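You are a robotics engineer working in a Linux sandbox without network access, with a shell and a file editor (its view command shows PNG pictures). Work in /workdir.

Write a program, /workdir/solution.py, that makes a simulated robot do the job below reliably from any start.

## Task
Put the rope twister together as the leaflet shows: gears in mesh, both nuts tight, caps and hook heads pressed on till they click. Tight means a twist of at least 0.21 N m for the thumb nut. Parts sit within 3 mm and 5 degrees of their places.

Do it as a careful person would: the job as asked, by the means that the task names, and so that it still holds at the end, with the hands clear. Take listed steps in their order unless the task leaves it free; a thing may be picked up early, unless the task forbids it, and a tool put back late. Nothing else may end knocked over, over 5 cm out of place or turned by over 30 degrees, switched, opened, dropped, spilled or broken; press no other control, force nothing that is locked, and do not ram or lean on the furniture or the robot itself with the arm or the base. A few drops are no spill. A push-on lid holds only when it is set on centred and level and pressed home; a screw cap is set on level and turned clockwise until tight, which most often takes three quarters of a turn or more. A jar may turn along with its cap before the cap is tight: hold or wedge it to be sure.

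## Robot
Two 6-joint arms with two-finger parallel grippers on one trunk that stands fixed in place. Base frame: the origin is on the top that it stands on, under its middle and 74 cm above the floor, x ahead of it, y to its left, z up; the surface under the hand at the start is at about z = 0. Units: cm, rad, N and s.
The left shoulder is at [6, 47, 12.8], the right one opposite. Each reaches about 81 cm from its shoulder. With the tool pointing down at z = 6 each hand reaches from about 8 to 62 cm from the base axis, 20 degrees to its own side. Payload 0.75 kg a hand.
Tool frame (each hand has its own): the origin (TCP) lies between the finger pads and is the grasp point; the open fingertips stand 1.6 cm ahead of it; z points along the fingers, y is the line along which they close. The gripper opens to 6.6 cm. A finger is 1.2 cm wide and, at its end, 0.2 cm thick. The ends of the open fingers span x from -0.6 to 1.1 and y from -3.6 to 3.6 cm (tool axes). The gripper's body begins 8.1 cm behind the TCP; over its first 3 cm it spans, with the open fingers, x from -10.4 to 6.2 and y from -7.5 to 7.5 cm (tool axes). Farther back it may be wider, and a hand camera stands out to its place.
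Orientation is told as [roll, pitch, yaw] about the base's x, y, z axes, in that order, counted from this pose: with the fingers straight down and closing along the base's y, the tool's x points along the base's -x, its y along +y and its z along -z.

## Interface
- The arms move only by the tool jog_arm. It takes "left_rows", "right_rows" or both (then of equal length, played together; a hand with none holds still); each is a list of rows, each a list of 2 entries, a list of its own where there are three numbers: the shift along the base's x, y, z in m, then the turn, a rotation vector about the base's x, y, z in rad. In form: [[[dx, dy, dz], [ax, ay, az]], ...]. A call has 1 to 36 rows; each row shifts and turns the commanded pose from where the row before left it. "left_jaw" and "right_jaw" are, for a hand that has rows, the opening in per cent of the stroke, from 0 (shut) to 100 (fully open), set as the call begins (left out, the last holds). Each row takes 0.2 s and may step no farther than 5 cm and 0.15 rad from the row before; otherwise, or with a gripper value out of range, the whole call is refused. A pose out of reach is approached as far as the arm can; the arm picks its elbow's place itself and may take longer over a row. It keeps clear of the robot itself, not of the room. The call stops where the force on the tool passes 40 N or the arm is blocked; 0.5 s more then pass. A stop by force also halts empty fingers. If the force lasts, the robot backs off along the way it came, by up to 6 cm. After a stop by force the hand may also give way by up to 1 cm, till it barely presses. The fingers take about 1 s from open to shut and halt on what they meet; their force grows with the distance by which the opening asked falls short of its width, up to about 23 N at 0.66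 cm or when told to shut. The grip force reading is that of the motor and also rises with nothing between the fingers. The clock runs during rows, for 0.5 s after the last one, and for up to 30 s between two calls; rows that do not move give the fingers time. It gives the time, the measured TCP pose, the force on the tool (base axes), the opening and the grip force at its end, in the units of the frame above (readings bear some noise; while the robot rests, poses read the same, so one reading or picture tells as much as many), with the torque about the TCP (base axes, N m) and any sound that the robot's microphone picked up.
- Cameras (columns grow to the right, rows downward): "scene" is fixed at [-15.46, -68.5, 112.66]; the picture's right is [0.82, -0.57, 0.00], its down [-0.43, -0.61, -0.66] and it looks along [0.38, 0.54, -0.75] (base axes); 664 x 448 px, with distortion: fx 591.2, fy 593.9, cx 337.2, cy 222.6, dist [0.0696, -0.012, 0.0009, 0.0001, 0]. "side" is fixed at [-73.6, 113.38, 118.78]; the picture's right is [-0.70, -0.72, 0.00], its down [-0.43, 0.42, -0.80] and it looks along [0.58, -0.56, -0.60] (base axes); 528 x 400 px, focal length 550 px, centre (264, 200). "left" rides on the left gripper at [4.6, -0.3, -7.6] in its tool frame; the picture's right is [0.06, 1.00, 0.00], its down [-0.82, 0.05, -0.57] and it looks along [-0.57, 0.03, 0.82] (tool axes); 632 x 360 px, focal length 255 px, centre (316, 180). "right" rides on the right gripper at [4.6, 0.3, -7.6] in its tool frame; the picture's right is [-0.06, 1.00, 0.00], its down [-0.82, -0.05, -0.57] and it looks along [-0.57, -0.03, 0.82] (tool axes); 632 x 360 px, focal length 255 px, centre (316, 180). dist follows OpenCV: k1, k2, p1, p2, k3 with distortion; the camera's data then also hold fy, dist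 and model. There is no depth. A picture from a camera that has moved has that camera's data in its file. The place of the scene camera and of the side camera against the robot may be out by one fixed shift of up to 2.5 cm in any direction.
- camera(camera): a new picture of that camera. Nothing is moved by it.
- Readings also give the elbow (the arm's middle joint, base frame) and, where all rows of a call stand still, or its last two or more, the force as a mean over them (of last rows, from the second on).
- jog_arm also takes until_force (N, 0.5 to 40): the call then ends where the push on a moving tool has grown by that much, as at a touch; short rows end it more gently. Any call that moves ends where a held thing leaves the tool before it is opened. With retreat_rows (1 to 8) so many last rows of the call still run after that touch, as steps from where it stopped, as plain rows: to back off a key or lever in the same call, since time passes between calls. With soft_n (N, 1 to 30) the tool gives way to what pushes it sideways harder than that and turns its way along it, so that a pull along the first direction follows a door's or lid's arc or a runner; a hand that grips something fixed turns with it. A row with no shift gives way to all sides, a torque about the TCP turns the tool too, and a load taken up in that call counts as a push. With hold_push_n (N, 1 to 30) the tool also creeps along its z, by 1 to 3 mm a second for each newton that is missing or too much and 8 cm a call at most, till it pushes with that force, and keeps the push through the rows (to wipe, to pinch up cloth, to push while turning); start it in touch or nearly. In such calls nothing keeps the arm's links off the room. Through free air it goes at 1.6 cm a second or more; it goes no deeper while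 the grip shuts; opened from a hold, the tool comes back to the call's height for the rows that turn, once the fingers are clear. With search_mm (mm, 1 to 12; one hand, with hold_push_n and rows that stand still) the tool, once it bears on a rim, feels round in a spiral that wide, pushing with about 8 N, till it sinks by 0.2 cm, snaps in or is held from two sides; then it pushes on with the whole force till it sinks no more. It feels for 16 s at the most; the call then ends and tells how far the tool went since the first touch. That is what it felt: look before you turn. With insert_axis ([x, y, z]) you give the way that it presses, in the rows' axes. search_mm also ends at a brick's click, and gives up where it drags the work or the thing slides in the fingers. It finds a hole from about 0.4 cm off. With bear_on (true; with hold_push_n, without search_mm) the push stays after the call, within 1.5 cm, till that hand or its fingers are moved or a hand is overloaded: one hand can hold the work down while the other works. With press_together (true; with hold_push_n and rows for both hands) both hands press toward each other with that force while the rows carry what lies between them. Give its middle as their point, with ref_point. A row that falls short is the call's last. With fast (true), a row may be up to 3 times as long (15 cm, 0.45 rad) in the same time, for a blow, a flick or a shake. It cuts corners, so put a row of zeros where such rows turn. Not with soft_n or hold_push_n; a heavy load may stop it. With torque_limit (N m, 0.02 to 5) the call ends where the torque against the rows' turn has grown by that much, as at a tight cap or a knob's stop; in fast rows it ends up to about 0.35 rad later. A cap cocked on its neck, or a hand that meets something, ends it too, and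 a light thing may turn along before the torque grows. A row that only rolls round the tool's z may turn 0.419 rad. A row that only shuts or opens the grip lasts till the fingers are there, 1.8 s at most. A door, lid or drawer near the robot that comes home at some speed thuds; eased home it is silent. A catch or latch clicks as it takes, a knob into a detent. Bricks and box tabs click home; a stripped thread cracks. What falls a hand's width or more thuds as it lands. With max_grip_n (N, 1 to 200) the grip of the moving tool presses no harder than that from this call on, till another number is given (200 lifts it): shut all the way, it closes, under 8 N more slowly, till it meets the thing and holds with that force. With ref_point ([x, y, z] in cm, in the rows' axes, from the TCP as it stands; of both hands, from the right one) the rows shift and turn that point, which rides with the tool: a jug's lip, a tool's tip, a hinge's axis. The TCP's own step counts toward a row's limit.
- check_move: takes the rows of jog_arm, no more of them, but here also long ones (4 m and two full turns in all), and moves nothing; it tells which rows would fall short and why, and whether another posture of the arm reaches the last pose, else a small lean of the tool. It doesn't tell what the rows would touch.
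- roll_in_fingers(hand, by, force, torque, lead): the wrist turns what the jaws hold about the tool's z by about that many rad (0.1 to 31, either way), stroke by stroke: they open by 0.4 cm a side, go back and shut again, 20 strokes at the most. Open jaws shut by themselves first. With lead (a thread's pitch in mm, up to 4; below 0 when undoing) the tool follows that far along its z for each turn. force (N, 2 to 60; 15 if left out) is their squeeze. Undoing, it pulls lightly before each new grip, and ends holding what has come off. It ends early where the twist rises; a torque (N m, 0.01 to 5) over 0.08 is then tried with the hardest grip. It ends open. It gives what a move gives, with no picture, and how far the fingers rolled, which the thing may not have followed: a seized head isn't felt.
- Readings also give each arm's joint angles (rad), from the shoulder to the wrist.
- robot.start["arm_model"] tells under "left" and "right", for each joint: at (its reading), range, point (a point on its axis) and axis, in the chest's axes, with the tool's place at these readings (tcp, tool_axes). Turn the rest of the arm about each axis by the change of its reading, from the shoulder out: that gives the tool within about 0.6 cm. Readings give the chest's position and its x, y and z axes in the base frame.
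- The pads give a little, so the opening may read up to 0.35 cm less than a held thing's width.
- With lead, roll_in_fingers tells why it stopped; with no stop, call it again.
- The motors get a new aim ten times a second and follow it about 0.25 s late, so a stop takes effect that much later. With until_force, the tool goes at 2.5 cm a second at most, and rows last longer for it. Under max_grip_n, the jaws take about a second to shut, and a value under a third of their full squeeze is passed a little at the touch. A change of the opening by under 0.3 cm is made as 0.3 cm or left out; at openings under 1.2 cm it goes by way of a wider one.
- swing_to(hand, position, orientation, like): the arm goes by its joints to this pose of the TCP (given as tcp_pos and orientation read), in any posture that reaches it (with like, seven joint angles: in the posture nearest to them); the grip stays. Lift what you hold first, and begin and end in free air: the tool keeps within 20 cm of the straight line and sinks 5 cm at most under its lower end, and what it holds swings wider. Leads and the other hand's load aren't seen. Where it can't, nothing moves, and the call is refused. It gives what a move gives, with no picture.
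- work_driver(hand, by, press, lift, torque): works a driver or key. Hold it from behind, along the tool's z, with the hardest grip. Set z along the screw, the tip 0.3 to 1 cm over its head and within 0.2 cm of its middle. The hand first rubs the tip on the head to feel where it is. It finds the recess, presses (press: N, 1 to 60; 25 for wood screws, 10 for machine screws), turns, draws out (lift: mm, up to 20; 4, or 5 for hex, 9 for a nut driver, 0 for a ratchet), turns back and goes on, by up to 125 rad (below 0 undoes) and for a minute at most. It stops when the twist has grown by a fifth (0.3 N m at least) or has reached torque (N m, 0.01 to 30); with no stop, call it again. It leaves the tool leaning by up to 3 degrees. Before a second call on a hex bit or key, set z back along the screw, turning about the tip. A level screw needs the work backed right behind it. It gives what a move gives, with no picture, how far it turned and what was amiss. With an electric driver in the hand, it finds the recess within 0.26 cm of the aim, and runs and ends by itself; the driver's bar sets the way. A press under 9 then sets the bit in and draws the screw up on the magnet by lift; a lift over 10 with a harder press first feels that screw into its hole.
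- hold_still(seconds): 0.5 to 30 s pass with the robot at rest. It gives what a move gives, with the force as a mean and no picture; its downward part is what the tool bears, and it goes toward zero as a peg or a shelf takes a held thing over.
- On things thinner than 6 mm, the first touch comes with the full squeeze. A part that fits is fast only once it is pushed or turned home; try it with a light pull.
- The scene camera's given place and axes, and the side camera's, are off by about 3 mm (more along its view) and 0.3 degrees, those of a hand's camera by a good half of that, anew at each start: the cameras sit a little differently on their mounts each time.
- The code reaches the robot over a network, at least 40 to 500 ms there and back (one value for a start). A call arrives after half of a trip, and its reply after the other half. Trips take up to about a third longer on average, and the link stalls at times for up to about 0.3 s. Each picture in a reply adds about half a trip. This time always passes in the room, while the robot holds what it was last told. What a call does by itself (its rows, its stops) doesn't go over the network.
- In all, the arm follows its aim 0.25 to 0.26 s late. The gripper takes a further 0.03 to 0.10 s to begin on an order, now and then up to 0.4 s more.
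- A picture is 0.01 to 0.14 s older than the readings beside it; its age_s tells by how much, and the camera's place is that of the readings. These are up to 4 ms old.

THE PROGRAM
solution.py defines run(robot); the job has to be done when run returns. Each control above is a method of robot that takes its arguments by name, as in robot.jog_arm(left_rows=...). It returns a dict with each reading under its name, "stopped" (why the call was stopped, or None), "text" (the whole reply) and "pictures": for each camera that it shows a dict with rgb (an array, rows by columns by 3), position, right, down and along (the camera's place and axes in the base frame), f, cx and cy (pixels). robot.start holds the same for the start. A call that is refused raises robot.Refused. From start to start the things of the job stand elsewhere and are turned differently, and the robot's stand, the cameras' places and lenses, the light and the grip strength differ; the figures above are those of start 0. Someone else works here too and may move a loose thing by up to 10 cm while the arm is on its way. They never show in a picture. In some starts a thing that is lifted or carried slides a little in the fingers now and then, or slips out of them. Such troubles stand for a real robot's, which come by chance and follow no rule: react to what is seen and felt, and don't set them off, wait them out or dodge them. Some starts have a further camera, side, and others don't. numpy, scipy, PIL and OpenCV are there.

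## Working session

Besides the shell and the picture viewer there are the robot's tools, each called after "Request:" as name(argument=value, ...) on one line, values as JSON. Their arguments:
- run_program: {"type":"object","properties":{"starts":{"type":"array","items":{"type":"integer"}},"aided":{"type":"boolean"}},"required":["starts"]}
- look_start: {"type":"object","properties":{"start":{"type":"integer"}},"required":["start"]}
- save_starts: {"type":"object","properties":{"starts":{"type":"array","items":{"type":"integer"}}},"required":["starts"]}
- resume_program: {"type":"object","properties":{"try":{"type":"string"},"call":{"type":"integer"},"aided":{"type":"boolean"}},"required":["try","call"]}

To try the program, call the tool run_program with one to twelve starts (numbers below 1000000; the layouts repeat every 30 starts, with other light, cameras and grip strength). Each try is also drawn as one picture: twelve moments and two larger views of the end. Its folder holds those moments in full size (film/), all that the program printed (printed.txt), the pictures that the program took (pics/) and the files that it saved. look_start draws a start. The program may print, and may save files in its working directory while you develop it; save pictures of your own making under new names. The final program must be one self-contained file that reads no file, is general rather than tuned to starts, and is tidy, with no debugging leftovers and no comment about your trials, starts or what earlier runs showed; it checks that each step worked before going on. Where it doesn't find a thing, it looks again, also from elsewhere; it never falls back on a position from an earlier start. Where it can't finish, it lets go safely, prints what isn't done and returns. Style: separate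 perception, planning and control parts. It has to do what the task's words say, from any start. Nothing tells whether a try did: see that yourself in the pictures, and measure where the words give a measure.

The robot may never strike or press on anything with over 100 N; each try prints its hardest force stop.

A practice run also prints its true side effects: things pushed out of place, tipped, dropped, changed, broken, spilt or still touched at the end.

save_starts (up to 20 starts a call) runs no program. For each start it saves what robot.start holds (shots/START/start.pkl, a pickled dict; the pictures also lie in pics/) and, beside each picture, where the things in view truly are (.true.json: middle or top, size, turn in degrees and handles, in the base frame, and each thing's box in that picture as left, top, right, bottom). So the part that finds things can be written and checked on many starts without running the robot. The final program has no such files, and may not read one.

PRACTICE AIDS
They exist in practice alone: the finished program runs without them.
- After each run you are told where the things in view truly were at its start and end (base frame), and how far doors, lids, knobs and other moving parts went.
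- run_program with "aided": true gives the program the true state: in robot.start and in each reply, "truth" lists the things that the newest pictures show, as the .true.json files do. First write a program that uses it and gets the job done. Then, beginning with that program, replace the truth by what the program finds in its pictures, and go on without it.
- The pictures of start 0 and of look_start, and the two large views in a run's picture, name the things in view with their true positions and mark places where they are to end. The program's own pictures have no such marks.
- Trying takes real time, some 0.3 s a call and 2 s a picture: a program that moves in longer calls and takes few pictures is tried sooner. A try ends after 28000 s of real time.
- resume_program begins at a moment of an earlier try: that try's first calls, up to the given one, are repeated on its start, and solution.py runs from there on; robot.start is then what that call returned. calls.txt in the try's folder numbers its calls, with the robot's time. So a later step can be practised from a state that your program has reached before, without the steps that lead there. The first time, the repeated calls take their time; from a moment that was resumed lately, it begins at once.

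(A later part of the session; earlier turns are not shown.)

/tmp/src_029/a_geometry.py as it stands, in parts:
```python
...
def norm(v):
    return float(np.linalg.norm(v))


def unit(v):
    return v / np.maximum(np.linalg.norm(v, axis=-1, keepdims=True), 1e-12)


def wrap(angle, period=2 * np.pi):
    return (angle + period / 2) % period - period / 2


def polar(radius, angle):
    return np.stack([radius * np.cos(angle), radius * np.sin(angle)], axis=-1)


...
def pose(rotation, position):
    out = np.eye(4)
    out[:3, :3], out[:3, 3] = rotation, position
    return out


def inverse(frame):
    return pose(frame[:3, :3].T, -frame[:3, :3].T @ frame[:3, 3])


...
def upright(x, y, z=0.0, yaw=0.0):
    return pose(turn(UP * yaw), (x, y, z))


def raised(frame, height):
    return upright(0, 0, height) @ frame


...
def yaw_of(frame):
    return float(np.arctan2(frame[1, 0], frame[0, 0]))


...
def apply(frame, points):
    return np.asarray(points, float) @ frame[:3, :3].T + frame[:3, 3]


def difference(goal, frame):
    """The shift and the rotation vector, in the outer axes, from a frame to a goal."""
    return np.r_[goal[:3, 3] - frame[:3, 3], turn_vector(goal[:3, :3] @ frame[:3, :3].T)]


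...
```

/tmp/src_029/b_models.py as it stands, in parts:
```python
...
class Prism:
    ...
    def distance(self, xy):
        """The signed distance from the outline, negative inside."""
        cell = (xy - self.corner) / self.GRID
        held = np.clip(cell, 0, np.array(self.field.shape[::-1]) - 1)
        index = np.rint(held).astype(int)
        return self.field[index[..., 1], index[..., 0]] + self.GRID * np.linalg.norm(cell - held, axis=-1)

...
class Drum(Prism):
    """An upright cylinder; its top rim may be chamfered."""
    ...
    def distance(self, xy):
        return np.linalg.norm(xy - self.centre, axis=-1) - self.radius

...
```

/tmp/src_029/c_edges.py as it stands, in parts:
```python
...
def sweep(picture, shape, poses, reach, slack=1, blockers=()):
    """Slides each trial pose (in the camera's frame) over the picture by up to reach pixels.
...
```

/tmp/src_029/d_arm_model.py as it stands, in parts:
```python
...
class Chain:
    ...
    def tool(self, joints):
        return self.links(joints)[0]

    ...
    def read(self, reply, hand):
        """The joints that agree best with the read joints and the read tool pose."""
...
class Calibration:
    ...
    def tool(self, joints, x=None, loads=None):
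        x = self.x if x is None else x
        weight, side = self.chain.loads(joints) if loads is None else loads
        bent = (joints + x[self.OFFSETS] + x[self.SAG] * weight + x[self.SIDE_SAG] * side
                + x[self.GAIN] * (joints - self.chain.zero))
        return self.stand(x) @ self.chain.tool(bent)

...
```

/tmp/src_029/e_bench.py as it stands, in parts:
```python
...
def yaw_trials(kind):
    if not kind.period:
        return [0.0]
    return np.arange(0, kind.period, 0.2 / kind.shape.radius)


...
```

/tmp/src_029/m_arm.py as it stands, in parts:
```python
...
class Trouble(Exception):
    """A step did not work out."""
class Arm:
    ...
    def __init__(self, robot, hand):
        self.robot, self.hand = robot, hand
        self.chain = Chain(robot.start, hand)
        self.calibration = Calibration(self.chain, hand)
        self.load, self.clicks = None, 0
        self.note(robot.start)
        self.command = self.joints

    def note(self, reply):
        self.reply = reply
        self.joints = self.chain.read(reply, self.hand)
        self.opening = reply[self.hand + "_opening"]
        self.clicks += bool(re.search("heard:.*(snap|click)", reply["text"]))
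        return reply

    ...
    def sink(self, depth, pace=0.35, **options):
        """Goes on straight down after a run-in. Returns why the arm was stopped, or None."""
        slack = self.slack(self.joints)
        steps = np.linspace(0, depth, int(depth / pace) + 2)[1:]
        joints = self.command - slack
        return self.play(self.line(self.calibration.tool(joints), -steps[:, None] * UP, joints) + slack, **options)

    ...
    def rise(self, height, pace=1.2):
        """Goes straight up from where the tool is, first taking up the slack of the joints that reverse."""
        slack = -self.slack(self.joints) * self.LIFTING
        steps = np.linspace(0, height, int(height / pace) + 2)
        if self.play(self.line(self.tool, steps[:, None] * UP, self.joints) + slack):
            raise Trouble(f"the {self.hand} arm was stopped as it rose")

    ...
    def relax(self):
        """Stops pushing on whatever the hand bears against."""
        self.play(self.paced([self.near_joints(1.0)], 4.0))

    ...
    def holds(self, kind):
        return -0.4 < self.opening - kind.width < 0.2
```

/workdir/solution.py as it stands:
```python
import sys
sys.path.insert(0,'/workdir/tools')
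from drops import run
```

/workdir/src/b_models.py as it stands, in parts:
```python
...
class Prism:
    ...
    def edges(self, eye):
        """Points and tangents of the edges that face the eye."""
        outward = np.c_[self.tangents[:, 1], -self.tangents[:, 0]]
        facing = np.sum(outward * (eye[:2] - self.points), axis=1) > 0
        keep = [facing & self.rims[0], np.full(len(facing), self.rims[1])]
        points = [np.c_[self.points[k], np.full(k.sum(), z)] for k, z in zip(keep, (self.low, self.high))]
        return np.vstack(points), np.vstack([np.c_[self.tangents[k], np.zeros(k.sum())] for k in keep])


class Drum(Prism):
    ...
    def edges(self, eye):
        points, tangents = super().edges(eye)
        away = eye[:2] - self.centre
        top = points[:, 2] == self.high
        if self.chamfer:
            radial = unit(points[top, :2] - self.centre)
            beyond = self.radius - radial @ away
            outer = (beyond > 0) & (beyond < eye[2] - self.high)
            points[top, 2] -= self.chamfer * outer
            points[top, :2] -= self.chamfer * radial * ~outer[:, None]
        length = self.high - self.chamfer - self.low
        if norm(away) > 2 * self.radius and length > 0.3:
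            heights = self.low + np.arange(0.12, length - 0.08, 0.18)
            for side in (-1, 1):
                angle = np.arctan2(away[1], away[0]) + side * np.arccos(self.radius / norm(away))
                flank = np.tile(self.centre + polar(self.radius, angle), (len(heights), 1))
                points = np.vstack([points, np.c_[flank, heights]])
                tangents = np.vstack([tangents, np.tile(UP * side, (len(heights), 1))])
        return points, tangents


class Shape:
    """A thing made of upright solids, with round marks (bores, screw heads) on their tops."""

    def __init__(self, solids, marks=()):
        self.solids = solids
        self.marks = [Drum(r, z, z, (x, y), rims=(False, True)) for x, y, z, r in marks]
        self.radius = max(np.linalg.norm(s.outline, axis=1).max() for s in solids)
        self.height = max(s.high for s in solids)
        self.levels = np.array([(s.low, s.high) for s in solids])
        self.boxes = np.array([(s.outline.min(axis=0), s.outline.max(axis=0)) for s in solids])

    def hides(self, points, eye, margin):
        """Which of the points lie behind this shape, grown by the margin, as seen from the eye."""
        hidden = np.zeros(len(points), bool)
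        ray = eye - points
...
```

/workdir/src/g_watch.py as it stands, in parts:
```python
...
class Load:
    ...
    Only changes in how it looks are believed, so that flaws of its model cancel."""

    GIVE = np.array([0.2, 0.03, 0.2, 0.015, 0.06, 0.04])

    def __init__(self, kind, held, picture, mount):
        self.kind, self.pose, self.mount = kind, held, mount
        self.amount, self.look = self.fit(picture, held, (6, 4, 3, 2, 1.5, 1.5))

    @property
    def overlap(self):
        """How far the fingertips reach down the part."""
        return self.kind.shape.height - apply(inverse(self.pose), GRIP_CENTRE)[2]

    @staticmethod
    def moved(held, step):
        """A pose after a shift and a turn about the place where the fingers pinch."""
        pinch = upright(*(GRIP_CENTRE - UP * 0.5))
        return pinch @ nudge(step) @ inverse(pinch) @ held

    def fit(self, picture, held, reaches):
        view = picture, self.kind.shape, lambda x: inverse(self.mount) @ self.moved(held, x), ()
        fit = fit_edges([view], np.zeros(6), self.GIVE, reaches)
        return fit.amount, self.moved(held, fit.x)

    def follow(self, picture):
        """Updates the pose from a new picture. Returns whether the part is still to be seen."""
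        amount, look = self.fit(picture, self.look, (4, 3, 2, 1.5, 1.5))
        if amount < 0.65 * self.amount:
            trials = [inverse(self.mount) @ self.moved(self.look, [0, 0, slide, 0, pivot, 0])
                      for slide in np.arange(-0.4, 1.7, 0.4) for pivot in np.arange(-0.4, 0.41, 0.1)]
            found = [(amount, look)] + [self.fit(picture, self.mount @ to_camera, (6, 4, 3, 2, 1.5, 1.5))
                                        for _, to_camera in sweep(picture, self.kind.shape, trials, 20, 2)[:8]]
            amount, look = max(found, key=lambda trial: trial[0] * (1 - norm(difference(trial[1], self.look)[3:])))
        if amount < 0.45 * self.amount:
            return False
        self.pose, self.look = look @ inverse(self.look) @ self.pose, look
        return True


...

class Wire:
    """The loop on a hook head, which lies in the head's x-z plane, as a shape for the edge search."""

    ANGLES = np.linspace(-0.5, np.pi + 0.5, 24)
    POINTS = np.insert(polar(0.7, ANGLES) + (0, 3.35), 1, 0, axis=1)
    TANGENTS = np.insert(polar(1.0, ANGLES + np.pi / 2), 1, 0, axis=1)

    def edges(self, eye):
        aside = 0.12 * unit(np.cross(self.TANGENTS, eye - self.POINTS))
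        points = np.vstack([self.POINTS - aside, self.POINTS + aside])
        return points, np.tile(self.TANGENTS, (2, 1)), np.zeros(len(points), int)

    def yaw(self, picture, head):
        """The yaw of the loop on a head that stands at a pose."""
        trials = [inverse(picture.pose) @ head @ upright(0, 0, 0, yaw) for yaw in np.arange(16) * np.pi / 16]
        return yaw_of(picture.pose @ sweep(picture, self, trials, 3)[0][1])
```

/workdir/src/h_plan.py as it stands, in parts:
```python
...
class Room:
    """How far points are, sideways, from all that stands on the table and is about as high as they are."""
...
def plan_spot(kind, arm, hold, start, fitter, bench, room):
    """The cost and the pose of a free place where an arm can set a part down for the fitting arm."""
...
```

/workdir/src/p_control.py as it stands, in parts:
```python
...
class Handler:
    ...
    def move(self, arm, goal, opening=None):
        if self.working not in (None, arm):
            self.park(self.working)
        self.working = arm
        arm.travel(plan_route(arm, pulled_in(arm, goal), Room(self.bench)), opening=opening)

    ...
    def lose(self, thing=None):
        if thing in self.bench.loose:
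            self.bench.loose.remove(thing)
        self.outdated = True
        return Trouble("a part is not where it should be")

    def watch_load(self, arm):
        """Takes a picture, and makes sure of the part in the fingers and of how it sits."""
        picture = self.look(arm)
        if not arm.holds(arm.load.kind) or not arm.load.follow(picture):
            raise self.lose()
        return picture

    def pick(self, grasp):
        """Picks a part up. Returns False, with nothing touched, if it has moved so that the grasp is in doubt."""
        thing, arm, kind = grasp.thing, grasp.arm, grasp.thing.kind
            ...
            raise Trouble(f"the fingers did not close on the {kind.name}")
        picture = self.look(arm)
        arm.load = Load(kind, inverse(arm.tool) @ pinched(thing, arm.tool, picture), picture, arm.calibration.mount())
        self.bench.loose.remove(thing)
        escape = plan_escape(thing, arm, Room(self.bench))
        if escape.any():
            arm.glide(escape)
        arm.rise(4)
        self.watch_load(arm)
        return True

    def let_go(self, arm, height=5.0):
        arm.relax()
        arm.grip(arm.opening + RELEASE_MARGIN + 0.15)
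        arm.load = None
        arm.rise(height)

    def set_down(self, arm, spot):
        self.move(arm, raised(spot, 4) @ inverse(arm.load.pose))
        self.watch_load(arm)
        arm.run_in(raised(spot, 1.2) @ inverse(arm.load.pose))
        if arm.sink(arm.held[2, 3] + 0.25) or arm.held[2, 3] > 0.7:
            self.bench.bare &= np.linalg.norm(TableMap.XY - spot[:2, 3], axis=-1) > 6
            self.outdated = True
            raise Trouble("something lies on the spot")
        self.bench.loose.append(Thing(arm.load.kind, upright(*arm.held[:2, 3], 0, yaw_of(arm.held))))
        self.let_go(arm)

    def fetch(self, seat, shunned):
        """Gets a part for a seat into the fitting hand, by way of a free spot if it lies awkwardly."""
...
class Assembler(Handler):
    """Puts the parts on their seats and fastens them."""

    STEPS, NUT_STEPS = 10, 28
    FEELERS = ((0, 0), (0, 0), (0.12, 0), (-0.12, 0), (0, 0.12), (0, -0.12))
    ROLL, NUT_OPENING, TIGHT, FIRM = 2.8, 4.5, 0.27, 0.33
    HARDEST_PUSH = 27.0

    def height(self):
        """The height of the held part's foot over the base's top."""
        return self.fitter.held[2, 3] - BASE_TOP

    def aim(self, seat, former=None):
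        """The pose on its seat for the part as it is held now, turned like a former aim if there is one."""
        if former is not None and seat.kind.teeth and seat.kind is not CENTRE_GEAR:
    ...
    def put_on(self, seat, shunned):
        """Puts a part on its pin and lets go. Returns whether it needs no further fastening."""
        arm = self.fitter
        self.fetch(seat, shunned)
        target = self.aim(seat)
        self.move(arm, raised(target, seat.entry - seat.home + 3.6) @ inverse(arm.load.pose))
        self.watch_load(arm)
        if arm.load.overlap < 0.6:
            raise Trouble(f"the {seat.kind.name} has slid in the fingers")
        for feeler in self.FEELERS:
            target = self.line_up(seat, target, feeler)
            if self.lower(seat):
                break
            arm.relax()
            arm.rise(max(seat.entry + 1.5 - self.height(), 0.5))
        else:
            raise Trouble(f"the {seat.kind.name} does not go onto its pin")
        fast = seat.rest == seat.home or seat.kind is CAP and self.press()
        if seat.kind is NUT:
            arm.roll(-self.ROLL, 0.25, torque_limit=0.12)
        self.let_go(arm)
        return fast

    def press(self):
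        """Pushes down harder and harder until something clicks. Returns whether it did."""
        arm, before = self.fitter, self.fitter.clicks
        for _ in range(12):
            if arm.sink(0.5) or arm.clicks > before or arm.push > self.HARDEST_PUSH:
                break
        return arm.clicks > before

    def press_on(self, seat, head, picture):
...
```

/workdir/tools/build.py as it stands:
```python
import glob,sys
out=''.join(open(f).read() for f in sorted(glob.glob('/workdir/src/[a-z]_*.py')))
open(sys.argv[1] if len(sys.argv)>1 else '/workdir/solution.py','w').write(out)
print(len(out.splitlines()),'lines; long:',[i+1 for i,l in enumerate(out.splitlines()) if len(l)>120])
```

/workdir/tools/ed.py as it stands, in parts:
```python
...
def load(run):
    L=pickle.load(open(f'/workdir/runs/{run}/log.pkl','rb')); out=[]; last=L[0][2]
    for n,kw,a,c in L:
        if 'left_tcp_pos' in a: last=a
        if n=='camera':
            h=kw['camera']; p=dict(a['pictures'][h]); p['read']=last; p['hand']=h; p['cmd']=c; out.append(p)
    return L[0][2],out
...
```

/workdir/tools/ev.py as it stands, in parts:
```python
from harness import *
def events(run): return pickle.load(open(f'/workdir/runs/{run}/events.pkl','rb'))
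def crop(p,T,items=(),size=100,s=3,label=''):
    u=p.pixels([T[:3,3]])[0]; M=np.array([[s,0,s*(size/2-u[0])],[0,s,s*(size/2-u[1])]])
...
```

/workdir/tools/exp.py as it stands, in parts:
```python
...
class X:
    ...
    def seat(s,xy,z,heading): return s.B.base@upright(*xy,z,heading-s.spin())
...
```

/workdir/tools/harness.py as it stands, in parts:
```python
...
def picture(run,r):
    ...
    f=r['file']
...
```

View /tmp/v.png

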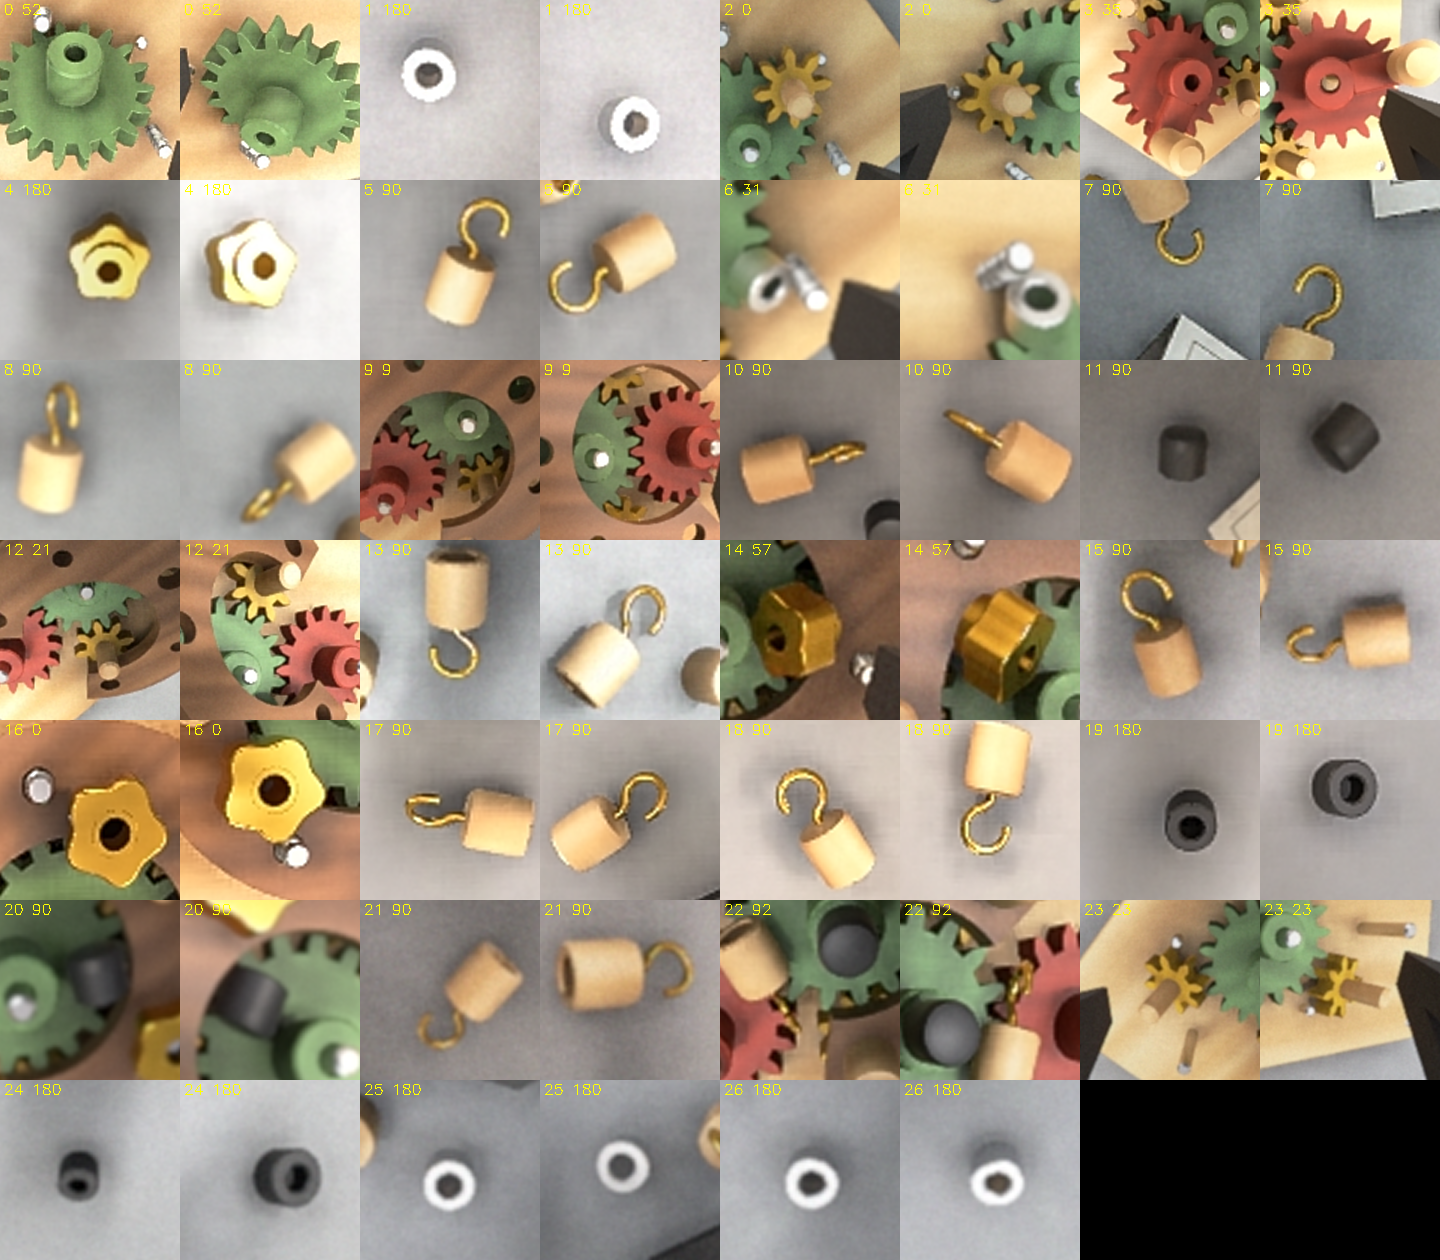

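```bash
cd /workdir; python3 - <<'E'
import re
def sub(f,a,b):
    s=open(f).read(); assert s.count(a)==1,(f,a,s.count(a)); open(f,'w').write(s.replace(a,b))
sub('src/g_watch.py','''    @property
    def overlap(self):
        """How far the fingertips reach down the part."""
        return self.kind.shape.height - apply(inverse(self.pose), GRIP_CENTRE)[2]

''','''    @property
    def precarious(self):
        """Whether the part has slid so far that the fingertips hold it by its very end."""
        grip = np.array(self.kind.grip)
        end = max(solid.high for solid in self.kind.shape.solids if solid.distance(grip[:2]) < 0)
        return end - apply(inverse(self.pose), GRIP_CENTRE)[2] < 0.42 * (end - grip[2])

''')
sub('src/g_watch.py','''        if amount < 0.65 * self.amount:
            trials = [inverse(self.mount) @ self.moved(self.look, [0, 0, slide, 0, pivot, 0])
                      for slide in np.arange(-0.4, 1.7, 0.4) for pivot in np.arange(-0.4, 0.41, 0.1)]
            found = [(amount, look)] + [self.fit(picture, self.mount @ to_camera, (6, 4, 3, 2, 1.5, 1.5))
                                        for _, to_camera in sweep(picture, self.kind.shape, trials, 20, 2)[:8]]
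            amount, look = max(found, key=lambda trial: trial[0] * (1 - norm(difference(trial[1], self.look)[3:])))
        if amount < 0.45 * self.amount:
            return False
''','''        if amount < 0.72 * self.amount:
            amount, look = max([(amount, look)] + self.search(picture), key=lambda trial: trial[0] * (
                1 - 0.3 * norm(difference(trial[1], self.look) * (0.2, 1, 0.2, 2, 1, 0.5))))
        if amount < 0.62 * self.amount:
            return False
''')
sub('src/g_watch.py','''    def follow(self, picture):''','''    def search(self, picture):
        """Fits from the likeliest of the poses to which the part may have slid, swung and spun."""
        spins, grip = wrap(np.array(yaw_trials(self.kind)), self.kind.period or 1), upright(*self.kind.grip)
        spun = [self.look @ grip @ upright(0, 0, 0, spin) @ inverse(grip) for spin in spins[np.abs(spins) < 0.65]]
        trials = [inverse(self.mount) @ self.moved(held, [0, 0, slide, 0, pivot, 0]) for held in spun
                  for slide in np.arange(-0.4, 1.7, 0.4) for pivot in np.linspace(-0.45, 0.45, 7)]
        return [self.fit(picture, self.mount @ to_camera, (6, 4, 3, 2, 1.5, 1.5))
                for _, to_camera in sweep(picture, self.kind.shape, trials, 14, 2)[:12]]

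    def follow(self, picture):''')
sub('src/p_control.py','''        if not arm.holds(arm.load.kind) or not arm.load.follow(picture):
            raise self.lose()
        return picture
''','''        if not arm.holds(arm.load.kind) or not arm.load.follow(picture):
            raise self.lose()
        if arm.load.precarious:
            raise Trouble(f"the {arm.load.kind.name} has slid in the fingers")
        return picture
''')
sub('src/p_control.py','''        self.move(arm, raised(spot, 4) @ inverse(arm.load.pose))
        self.watch_load(arm)
''','''        self.move(arm, raised(spot, 4) @ inverse(arm.load.pose))
        with suppress(Trouble):
            self.watch_load(arm)
''')
sub('src/p_control.py','''        self.watch_load(arm)
        if arm.load.overlap < 0.6:
            raise Trouble(f"the {seat.kind.name} has slid in the fingers")
''','''        self.watch_load(arm)
''')
sub('src/p_control.py','''        """Pushes down harder and harder until something clicks. Returns whether it did."""
        arm, before = self.fitter, self.fitter.clicks
        for _ in range(12):
            if arm.sink(0.5) or arm.clicks > before or arm.push > self.HARDEST_PUSH:
                break
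        return arm.clicks > before
''','''        """Pushes down harder and harder, and firmly even after a click. Returns whether the part has clicked."""
        arm = self.fitter
        for _ in range(12):
            if arm.sink(0.5) or arm.push > (self.FIRM_PUSH if arm.clicked else self.HARDEST_PUSH):
                break
        return arm.clicked
''')
sub('src/p_control.py','HARDEST_PUSH = 27.0','FIRM_PUSH, HARDEST_PUSH = 18.0, 27.0')
sub('src/p_control.py','''        self.fetch(seat, shunned)
        target = self.aim(seat)
''','''        self.fetch(seat, shunned)
        arm.clicked, target = False, self.aim(seat)
''')
sub('src/m_arm.py','self.load, self.clicks = None, 0','self.load, self.clicked = None, False')
sub('src/m_arm.py','self.clicks += bool(','self.clicked |= bool(')
E
time python3 tools/foll.py 029_start14 030_start13 030_start15 030_start20 030_start27 030_start23 2>&1 | tail -70
```

```text
029_start14 340 horseshoe plate 0.13 of 107 False 0.15 [0. 0. 0.] [0. 0. 0.] 2.6s
030_start13 96 centre gear 0.23 of 253 True 1.07 [-0.3  0.3 15.4] [-12.  -9. -55.] 0.5s
030_start15 194 small gear 0.47 of 124 True 0.97 [-0.2  0.1  1.1] [ -6.  10. 256.] 0.4s
030_start20 119 small gear 0.38 of 131 True 1.02 [-0.3 -0.   0.7] [  -1.    4. -144.] 0.4s
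030_start20 578 axle cap 1.01 of 19 True 1.07 [ 1.6 -0.2 -4.6] [  4. -22.   2.] 0.0s
030_start27 205 small gear 0.47 of 132 True 1.20 [ 1.2 -0.   2.1] [-18.  -9. -56.] 0.7s
030_start27 344 horseshoe plate 1.16 of 114 True 1.15 [-3.1  0.1  0.9] [ -1.  -6. -78.] 0.0s
030_start27 618 axle cap 0.61 of 30 True 0.74 [ 4.7  0.  16.7] [ -0. 242.  -7.] 0.2s
030_start23 588 axle cap 1.15 of 20 True 1.15 [ 1.7 -0.1 -2.2] [ 1. 40.  0.] 0.0s
030_start23 592 axle cap 1.06 of 20 True 1.06 [ 1.9  0.  -2.4] [-2. 44.  0.] 0.0s
centre gear 22 [0.23 0.53 0.96 1.03] amount [215. 251.]
small gear 85 [0.38 0.47 0.89 0.96] amount [100. 127.]
crank gear 24 [0.94 0.95 0.96 1.  ] amount [198. 295.]
spacer 37 [0.73 0.73 0.83 0.92] amount [32. 45.]
horseshoe plate 19 [0.13 0.43 0.96 1.04] amount [101. 112.]
thumb nut 48 [0.89 0.91 0.93 0.99] amount [79. 94.]
axle cap 55 [0.61 0.75 0.8  1.02] amount [10. 26.]
hook head 68 [0.85 0.88 0.93 1.04] amount [11. 32.]
real	0m18.412s
user	0m18.125s
sys	0m0.200s
```

```bash
cd /workdir; cat > tools/sub.py <<'E'
def sub(f,a,b):
    f='/workdir/src/'+f+'.py'; s=open(f).read(); assert s.count(a)==1,(f,a,s.count(a)); open(f,'w').write(s.replace(a,b))
E
python3 - <<'E'
import sys; sys.path.insert(0,'tools')
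from sub import sub
sub('g_watch','''            amount, look = max([(amount, look)] + self.search(picture), key=lambda trial: trial[0] * (
                1 - 0.3 * norm(difference(trial[1], self.look) * (0.2, 1, 0.2, 2, 1, 0.5))))
        if amount < 0.62 * self.amount:
''','''            better = [trial for trial in self.search(picture) if trial[0] > 1.15 * amount + self.CHANCE_EDGES]
            amount, look = max(better, default=(amount, look), key=lambda trial: trial[0] * (
                1 - 0.3 * norm(difference(trial[1], self.look) * (0.2, 1, 0.2, 2, 1, 0.5))))
        if amount < 0.68 * self.amount - self.CHANCE_EDGES:
''')
sub('g_watch','''    GIVE = np.array([0.2, 0.03, 0.2, 0.015, 0.06, 0.04])
''','''    GIVE = np.array([0.2, 0.03, 0.2, 0.015, 0.06, 0.04])
    CHANCE_EDGES = 8
''')
sub('p_control','''        if arm.load and arm.holds(arm.load.kind):
            arm.relax()
            arm.rise(5)
            hold = inverse(arm.load.pose)
            spot = plan_spot(arm.load.kind, arm, hold, arm.tool[:2, 3], self.fitter, self.bench, Room(self.bench))[1]
            if spot is not None:
                try:
                    return self.set_down(arm, spot)
                except Trouble:
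                    self.outdated = True
        self.let_go(arm)
''','''        arm.relax()
        if arm.load and arm.holds(arm.load.kind):
            with suppress(Trouble):
                arm.rise(5)
                kind, hold = arm.load.kind, inverse(arm.load.pose)
                spot = plan_spot(kind, arm, hold, arm.tool[:2, 3], self.fitter, self.bench, Room(self.bench))[1]
                if spot is not None:
                    return self.set_down(arm, spot)
        self.outdated |= arm.load is not None
        self.let_go(arm)
''')
E
python3 tools/foll.py 029_start14 030_start13 030_start15 030_start20 030_start27 030_start23 2>&1 | head -12; python3 tools/build.py; python3 -c "import solution"; cp -r src /tmp/src_034
```

```text
029_start14 340 horseshoe plate 0.13 of 107 False 0.15 [0. 0. 0.] [0. 0. 0.] 2.7s
030_start13 96 centre gear 0.23 of 253 True 1.07 [-0.3  0.3 15.4] [-12.  -9. -55.] 0.7s
030_start15 194 small gear 0.47 of 124 True 0.97 [-0.2  0.1  1.1] [ -6.  10. 256.] 0.6s
030_start20 119 small gear 0.38 of 131 True 1.02 [-0.3 -0.   0.7] [  -1.    4. -144.] 0.6s
030_start20 578 axle cap 1.01 of 19 True 1.07 [ 1.6 -0.2 -4.6] [  4. -22.   2.] 0.0s
030_start27 205 small gear 0.47 of 132 True 1.20 [ 1.2 -0.   2.1] [-18.  -9. -56.] 0.6s
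030_start27 344 horseshoe plate 1.16 of 114 True 1.15 [-3.1  0.1  0.9] [ -1.  -6. -78.] 0.0s
030_start27 618 axle cap 0.61 of 30 True 0.68 [ 0.5 -0.  -1. ] [ 2. -2.  1.] 0.2s
030_start23 588 axle cap 1.15 of 20 True 1.15 [ 1.7 -0.1 -2.2] [ 1. 40.  0.] 0.0s
030_start23 592 axle cap 1.06 of 20 True 1.06 [ 1.9  0.  -2.4] [-2. 44.  0.] 0.0s
centre gear 22 [0.23 0.53 0.96 1.03] amount [215. 251.]
small gear 85 [0.38 0.47 0.89 0.96] amount [100. 127.]
2021 lines; long: []
```

Request:
run_program(starts=[60,61,62,75])

```text
start 60: the program ran to its end; ended at 1304 s after 778 calls; force stops 0; side effects: none; picture: runs/034_start60/film.png
truly, at the start (base frame, cm): centre gear middle [43.3, 28.8, 1.7], turned -22.0 degrees; crank gear middle [15.3, -5.4, 3.2], turned 108.0 degrees; horseshoe plate middle [41.5, 44.6, 0.5], turned 70.0 degrees; small gear middle [14.4, 14.4, 2.0], turned -165.0 degrees; small gear middle [50.2, -22.9, 2.0], turned 91.0 degrees; small gear middle [47.1, -14.8, 2.0], turned -169.0 degrees; plate spacer middle [14.9, 22.3, 0.7], turned 126.0 degrees; plate spacer middle [22.6, 12.4, 0.7], turned -148.0 degrees; hook head middle [27.5, 36.1, 2.1], turned 37.0 degrees; hook head middle [28.6, -4.0, 2.1], turned 110.0 degrees; hook head middle [25.3, 30.3, 2.1], turned -17.0 degrees; thumb nut middle [21.5, 6.9, 0.9], turned -101.0 degrees; axle cap middle [16.9, -16.6, 0.8], turned 61.0 degrees; thumb nut middle [39.8, -10.7, 0.9], turned 122.0 degrees; axle cap middle [42.1, -18.8, 0.8], turned -101.0 degrees; rope twister leaflet middle [61.5, 10.7, 13.3], turned -90.0 degrees
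truly, at the end (base frame, cm): centre gear middle [34.5, 14.8, 3.5], turned -5.0 degrees; crank gear middle [34.5, 7.6, 5.0], turned -84.0 degrees; horseshoe plate middle [34.5, 15.6, 3.6], turned -90.0 degrees; small gear middle [39.0, 12.1, 3.8], turned -153.0 degrees; small gear middle [30.0, 12.1, 3.8], turned 133.0 degrees; small gear middle [34.5, 19.9, 3.8], turned -129.0 degrees; plate spacer middle [39.0, 17.3, 2.4], turned 66.0 degrees; hook head middle [39.0, 12.2, 6.6], turned 67.0 degrees; hook head middle [30.0, 12.2, 6.6], turned -113.0 degrees; hook head middle [34.5, 19.9, 6.6], turned 22.0 degrees; thumb nut middle [39.0, 17.4, 5.0], turned 61.0 degrees; axle cap middle [34.5, 14.8, 6.1], turned 77.0 degrees; thumb nut middle [30.0, 17.4, 5.0], turned -61.0 degrees; axle cap middle [34.5, 8.0, 6.1], turned -71.0 degrees; guide bridge middle [31.5, -30.7, 1.1], turned -90.0 degrees; grooved backer middle [44.5, -31.0, 1.5], turned -90.0 degrees

start 61: the program ran to its end; ended at 1386 s after 770 calls; force stops 0; side effects: none; picture: runs/034_start61/film.png
truly, at the start (base frame, cm): centre gear middle [9.1, 31.9, 1.7], turned 10.0 degrees; crank gear middle [19.0, 0.1, 3.2], turned -120.0 degrees; horseshoe plate middle [42.1, 45.4, 0.5], turned -106.0 degrees; small gear middle [43.9, 0.2, 2.0], turned 75.0 degrees; small gear middle [31.5, -12.1, 2.0], turned -67.0 degrees; small gear middle [33.8, 3.3, 2.0], turned -42.0 degrees; plate spacer middle [22.2, 21.2, 0.7], turned -10.0 degrees; plate spacer middle [18.9, 34.9, 0.7], turned 23.0 degrees; hook head middle [48.4, 9.5, 2.1], turned -65.0 degrees; hook head middle [46.6, 30.5, 2.1], turned 14.0 degrees; hook head middle [14.8, 20.0, 2.1], turned 106.0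 degrees; thumb nut middle [17.1, 13.3, 0.9], turned -42.0 degrees; axle cap middle [22.1, 15.3, 0.8], turned 1.0 degrees; thumb nut middle [29.3, -4.6, 0.9], turned -51.0 degrees; axle cap middle [45.5, 25.4, 0.8], turned 40.0 degrees; dowel blank middle [47.0, -47.7, 2.8], turned -90.0 degrees
truly, at the end (base frame, cm): centre gear middle [34.5, 19.7, 3.5], turned 46.0 degrees; crank gear middle [34.5, 12.6, 5.0], turned -96.0 degrees; horseshoe plate middle [34.4, 20.7, 3.6], turned -90.0 degrees; small gear middle [30.0, 17.1, 3.8], turned 56.0 degrees; small gear middle [34.5, 24.9, 3.8], turned -11.0 degrees; small gear middle [39.0, 17.2, 3.8], turned -41.0 degrees; plate spacer middle [29.9, 22.4, 2.4], turned 15.0 degrees; plate spacer middle [39.0, 22.3, 2.4], turned -97.0 degrees; hook head middle [30.0, 17.1, 6.6], turned 34.0 degrees; hook head middle [34.4, 25.0, 6.6], turned 45.0 degrees; hook head middle [39.0, 17.2, 6.6], turned 152.0 degrees; thumb nut middle [39.0, 22.3, 5.0], turned 107.0 degrees; axle cap middle [34.5, 19.7, 6.1], turned 59.0 degrees; thumb nut middle [30.0, 22.3, 5.0], turned 92.0 degrees; axle cap middle [34.5, 12.9, 6.1], turned 72.0 degrees; guide bridge middle [31.5, -25.8, 1.1], turned -90.0 degrees

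start 62: the program ran to its end; ended at 1558 s after 801 calls; force stops 0; side effects: none; picture: runs/034_start62/film.png
truly, at the start (base frame, cm): centre gear middle [33.9, 30.4, 1.7], turned -162.0 degrees; crank gear middle [25.2, -8.1, 3.2], turned 63.0 degrees; horseshoe plate middle [22.3, 44.8, 0.5], turned 170.0 degrees; small gear middle [39.6, -19.6, 2.0], turned 120.0 degrees; small gear middle [26.2, -17.9, 2.0], turned 79.0 degrees; small gear middle [18.7, 18.4, 2.0], turned -93.0 degrees; plate spacer middle [46.6, 15.4, 0.7], turned 2.0 degrees; plate spacer middle [22.8, 32.6, 0.7], turned -170.0 degrees; hook head middle [47.7, 33.8, 2.1], turned -161.0 degrees; hook head middle [44.8, -5.5, 2.1], turned -146.0 degrees; hook head middle [23.7, 23.2, 2.1], turned 96.0 degrees; thumb nut middle [15.8, 0.7, 0.9], turned 97.0 degrees; axle cap middle [24.7, -0.3, 0.8], turned 138.0 degrees; thumb nut middle [46.8, -15.2, 0.9], turned 23.0 degrees; axle cap middle [34.7, -6.1, 0.8], turned -8.0 degrees; guide bridge middle [31.5, -30.8, 1.1], turned -90.0 degrees
truly, at the end (base frame, cm): centre gear middle [34.5, 14.8, 3.5], turned -135.0 degrees; crank gear middle [34.6, 7.6, 5.0], turned -73.0 degrees; horseshoe plate middle [34.5, 15.8, 3.6], turned -90.0 degrees; small gear middle [30.0, 12.2, 3.8], turned 154.0 degrees; small gear middle [34.5, 20.0, 3.8], turned 32.0 degrees; small gear middle [39.0, 12.2, 3.8], turned -91.0 degrees; plate spacer middle [30.0, 17.4, 2.4], turned 63.0 degrees; plate spacer middle [39.0, 17.3, 2.4], turned 85.0 degrees; hook head middle [34.5, 20.0, 6.6], turned -91.0 degrees; hook head middle [30.0, 12.2, 6.6], turned -148.0 degrees; hook head middle [39.0, 12.2, 6.6], turned 43.0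 degrees; thumb nut middle [39.0, 17.4, 5.0], turned -114.0 degrees; axle cap middle [34.5, 14.7, 6.1], turned 32.0 degrees; thumb nut middle [30.0, 17.4, 5.0], turned 117.0 degrees; axle cap middle [34.5, 7.9, 6.1], turned 157.0 degrees; guide bridge middle [31.5, -30.8, 1.1], turned -90.0 degrees

start 75: the program ran to its end; ended at 1422 s after 764 calls; force stops 0; side effects: none; picture: runs/034_start75/film.png
truly, at the start (base frame, cm): centre gear middle [34.3, 27.9, 1.7], turned -5.0 degrees; crank gear middle [11.1, 9.6, 3.2], turned 123.0 degrees; horseshoe plate middle [43.5, 42.8, 0.5], turned -26.0 degrees; small gear middle [44.5, 6.2, 2.0], turned 89.0 degrees; small gear middle [41.7, -21.2, 2.0], turned 159.0 degrees; small gear middle [26.1, -4.7, 2.0], turned 58.0 degrees; plate spacer middle [24.5, 27.7, 0.7], turned -45.0 degrees; plate spacer middle [23.3, 32.7, 0.7], turned -170.0 degrees; hook head middle [44.5, 0.6, 2.1], turned 116.0 degrees; hook head middle [19.1, 6.4, 2.1], turned -9.0 degrees; hook head middle [56.3, -20.4, 2.1], turned -143.0 degrees; thumb nut middle [19.0, -9.0, 0.9], turned -44.0 degrees; axle cap middle [44.7, 15.0, 0.8], turned 81.0 degrees; thumb nut middle [30.1, -14.1, 0.9], turned -28.0 degrees; axle cap middle [39.3, -11.6, 0.8], turned -152.0 degrees; dowel blank middle [47.0, -52.7, 2.8], turned -90.0 degrees
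truly, at the end (base frame, cm): centre gear middle [34.5, 14.8, 3.5], turned 11.0 degrees; crank gear middle [34.6, 7.6, 5.0], turned -79.0 degrees; horseshoe plate middle [34.4, 15.7, 3.6], turned -90.0 degrees; small gear middle [34.5, 19.9, 3.8], turned -164.0 degrees; small gear middle [30.0, 12.1, 3.8], turned -129.0 degrees; small gear middle [39.0, 12.1, 3.8], turned -141.0 degrees; plate spacer middle [29.9, 17.4, 2.4], turned -31.0 degrees; plate spacer middle [39.0, 17.4, 2.4], turned 85.0 degrees; hook head middle [34.5, 19.9, 6.6], turned 22.0 degrees; hook head middle [39.0, 12.1, 6.6], turned 23.0 degrees; hook head middle [30.0, 12.1, 6.6], turned -22.0 degrees; thumb nut middle [39.0, 17.3, 5.0], turned 105.0 degrees; axle cap middle [34.5, 14.7, 6.1], turned -40.0 degrees; thumb nut middle [30.0, 17.3, 5.0], turned 116.0 degrees; axle cap middle [34.5, 7.9, 6.1], turned -108.0 degrees; guide bridge middle [31.5, -30.8, 1.1], turned -90.0 degrees
```

View /workdir/runs/034_start75/film.png

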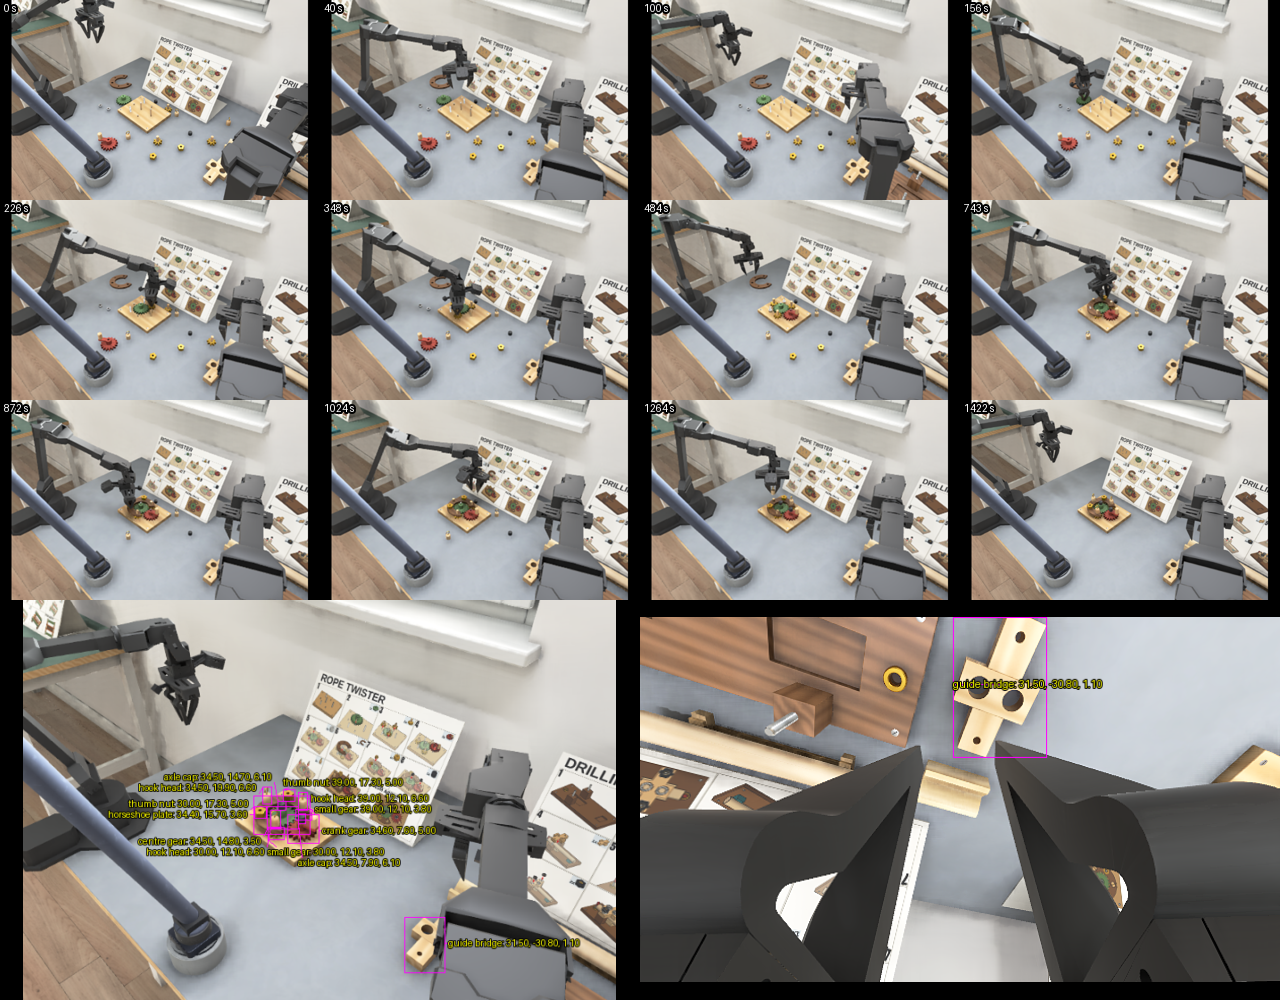

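```bash
cd /workdir; cp solution.py /workdir/fallback_034.py.txt; cat runs/034_*/printed.txt | head; du -sh runs | tail -1; df -h /workdir | tail -1
```

```text
4.8G	runs
/dev/vda        252G  6.6G   75G   9% /
```

```bash
cd /workdir; python3 - <<'E'
import sys; sys.path.insert(0,'tools')
from sub import sub
sub('b_models','''        keep = [facing & self.rims[0], np.full(len(facing), self.rims[1])]
''','''        keep = [(facing | (eye[2] < self.low)) & self.rims[0],
                (facing | (eye[2] > self.high) | (self.low == self.high)) & self.rims[1]]
''')
sub('b_models','''            outer = (beyond > 0) & (beyond < eye[2] - self.high)
''','''            outer = (beyond > 0) & (beyond < eye[2] - self.high) | (eye[2] - self.high < beyond.clip(max=0))
''')
sub('b_models','''    """A thing made of upright solids, with round marks (bores, screw heads) on their tops."""

    def __init__(self, solids, marks=()):
        self.solids = solids
        self.marks = [Drum(r, z, z, (x, y), rims=(False, True)) for x, y, z, r in marks]
''','''    """A thing made of upright solids, with round marks (bores, screw heads) on their ends and thin extras."""

    def __init__(self, solids, marks=(), extras=()):
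        self.solids = solids
        self.marks = [Drum(r, z, z, (x, y), rims=(False, True)) for x, y, z, r in marks] + list(extras)
        self.corners = np.array([(*xy, z) for s in solids for xy in s.outline[::2] for z in (s.low, s.high)])
''')
sub('b_models','''    def edges(self, eye):
        """Points, tangents and feature numbers''','''    def contains(self, points, margin):
        """Whether any of the points lies in this shape, grown by the margin."""
        return any(np.any((np.abs(points[:, 2] - (s.low + s.high) / 2) < (s.high - s.low) / 2 + margin)
                          & (s.distance(points[:, :2]) < margin)) for s in self.solids)

    def edges(self, eye):
        """Points, tangents and feature numbers''')
sub('b_models','''class Shape:''','''class Wire:
    """The loop on a hook head, which lies in the head's x-z plane."""

    ANGLES = np.linspace(-0.5, np.pi + 0.5, 24)
    POINTS = np.insert(polar(0.7, ANGLES) + (0, 3.35), 1, 0, axis=1)
    TANGENTS = np.insert(polar(1.0, ANGLES + np.pi / 2), 1, 0, axis=1)

    def edges(self, eye):
        aside = 0.12 * unit(np.cross(self.TANGENTS, eye - self.POINTS))
        return np.vstack([self.POINTS - aside, self.POINTS + aside]), np.tile(self.TANGENTS, (2, 1))


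class Shape:''')
s=open('src/g_watch.py').read(); i=s.index('class Wire:')
open('src/g_watch.py','w').write(s[:i]+'''def loop_yaw(picture, head):
    """The yaw of the loop on a hook head that stands at a pose."""
    trials = [inverse(picture.pose) @ head @ upright(0, 0, 0, yaw) for yaw in np.arange(16) * np.pi / 16]
    return yaw_of(picture.pose @ sweep(picture, Shape(HOOK.shape.solids, extras=[Wire()]), trials, 3)[0][1])
''')
E
grep -n "Wire()" src/*.py; grep -n -B2 -A3 "wire" runs/030_start15/log.txt | head -8
```

```text
src/g_watch.py:115:    return yaw_of(picture.pose @ sweep(picture, Shape(HOOK.shape.solids, extras=[Wire()]), trials, 3)[0][1])
src/p_control.py:274:        headings = Wire().yaw(picture, head) + np.array([0, np.pi]) if seat.kind is HOOK else HEADINGS
1088-  sight l (-0.0 0.0 0.0|-0 -0 -0)
1089-INSPECT hook head h 0.74 tilt 0.6 0.88 TRUE [39.0, 12.2, 7.2] yaw 96.0 tilt 1
1090:  wire 90 TRUE [39.0, 12.2, 7.2] yaw 96.0 tilt 1
1091-# 696 t1227 jog_ l 19 [-0.34 -0.43  0.12] {'left_jaw': 22.73} -> [39.37, 11.99, 14.47] F [-4.6, 5.0, -1.4] op 1.48  
1092-# 697 t1230 jog_ l 11 [-0.05 -0.04 -4.82]  -> [39.47, 11.83, 10.02] F [2.0, -0.8, 4.0] op 1.48  
1093-   miss (3.2 -1.0 -15.0|18 35 -2) 0.86
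--
1178-  sight l (-0.0 -0.0 -0.0|0 0 0)
```

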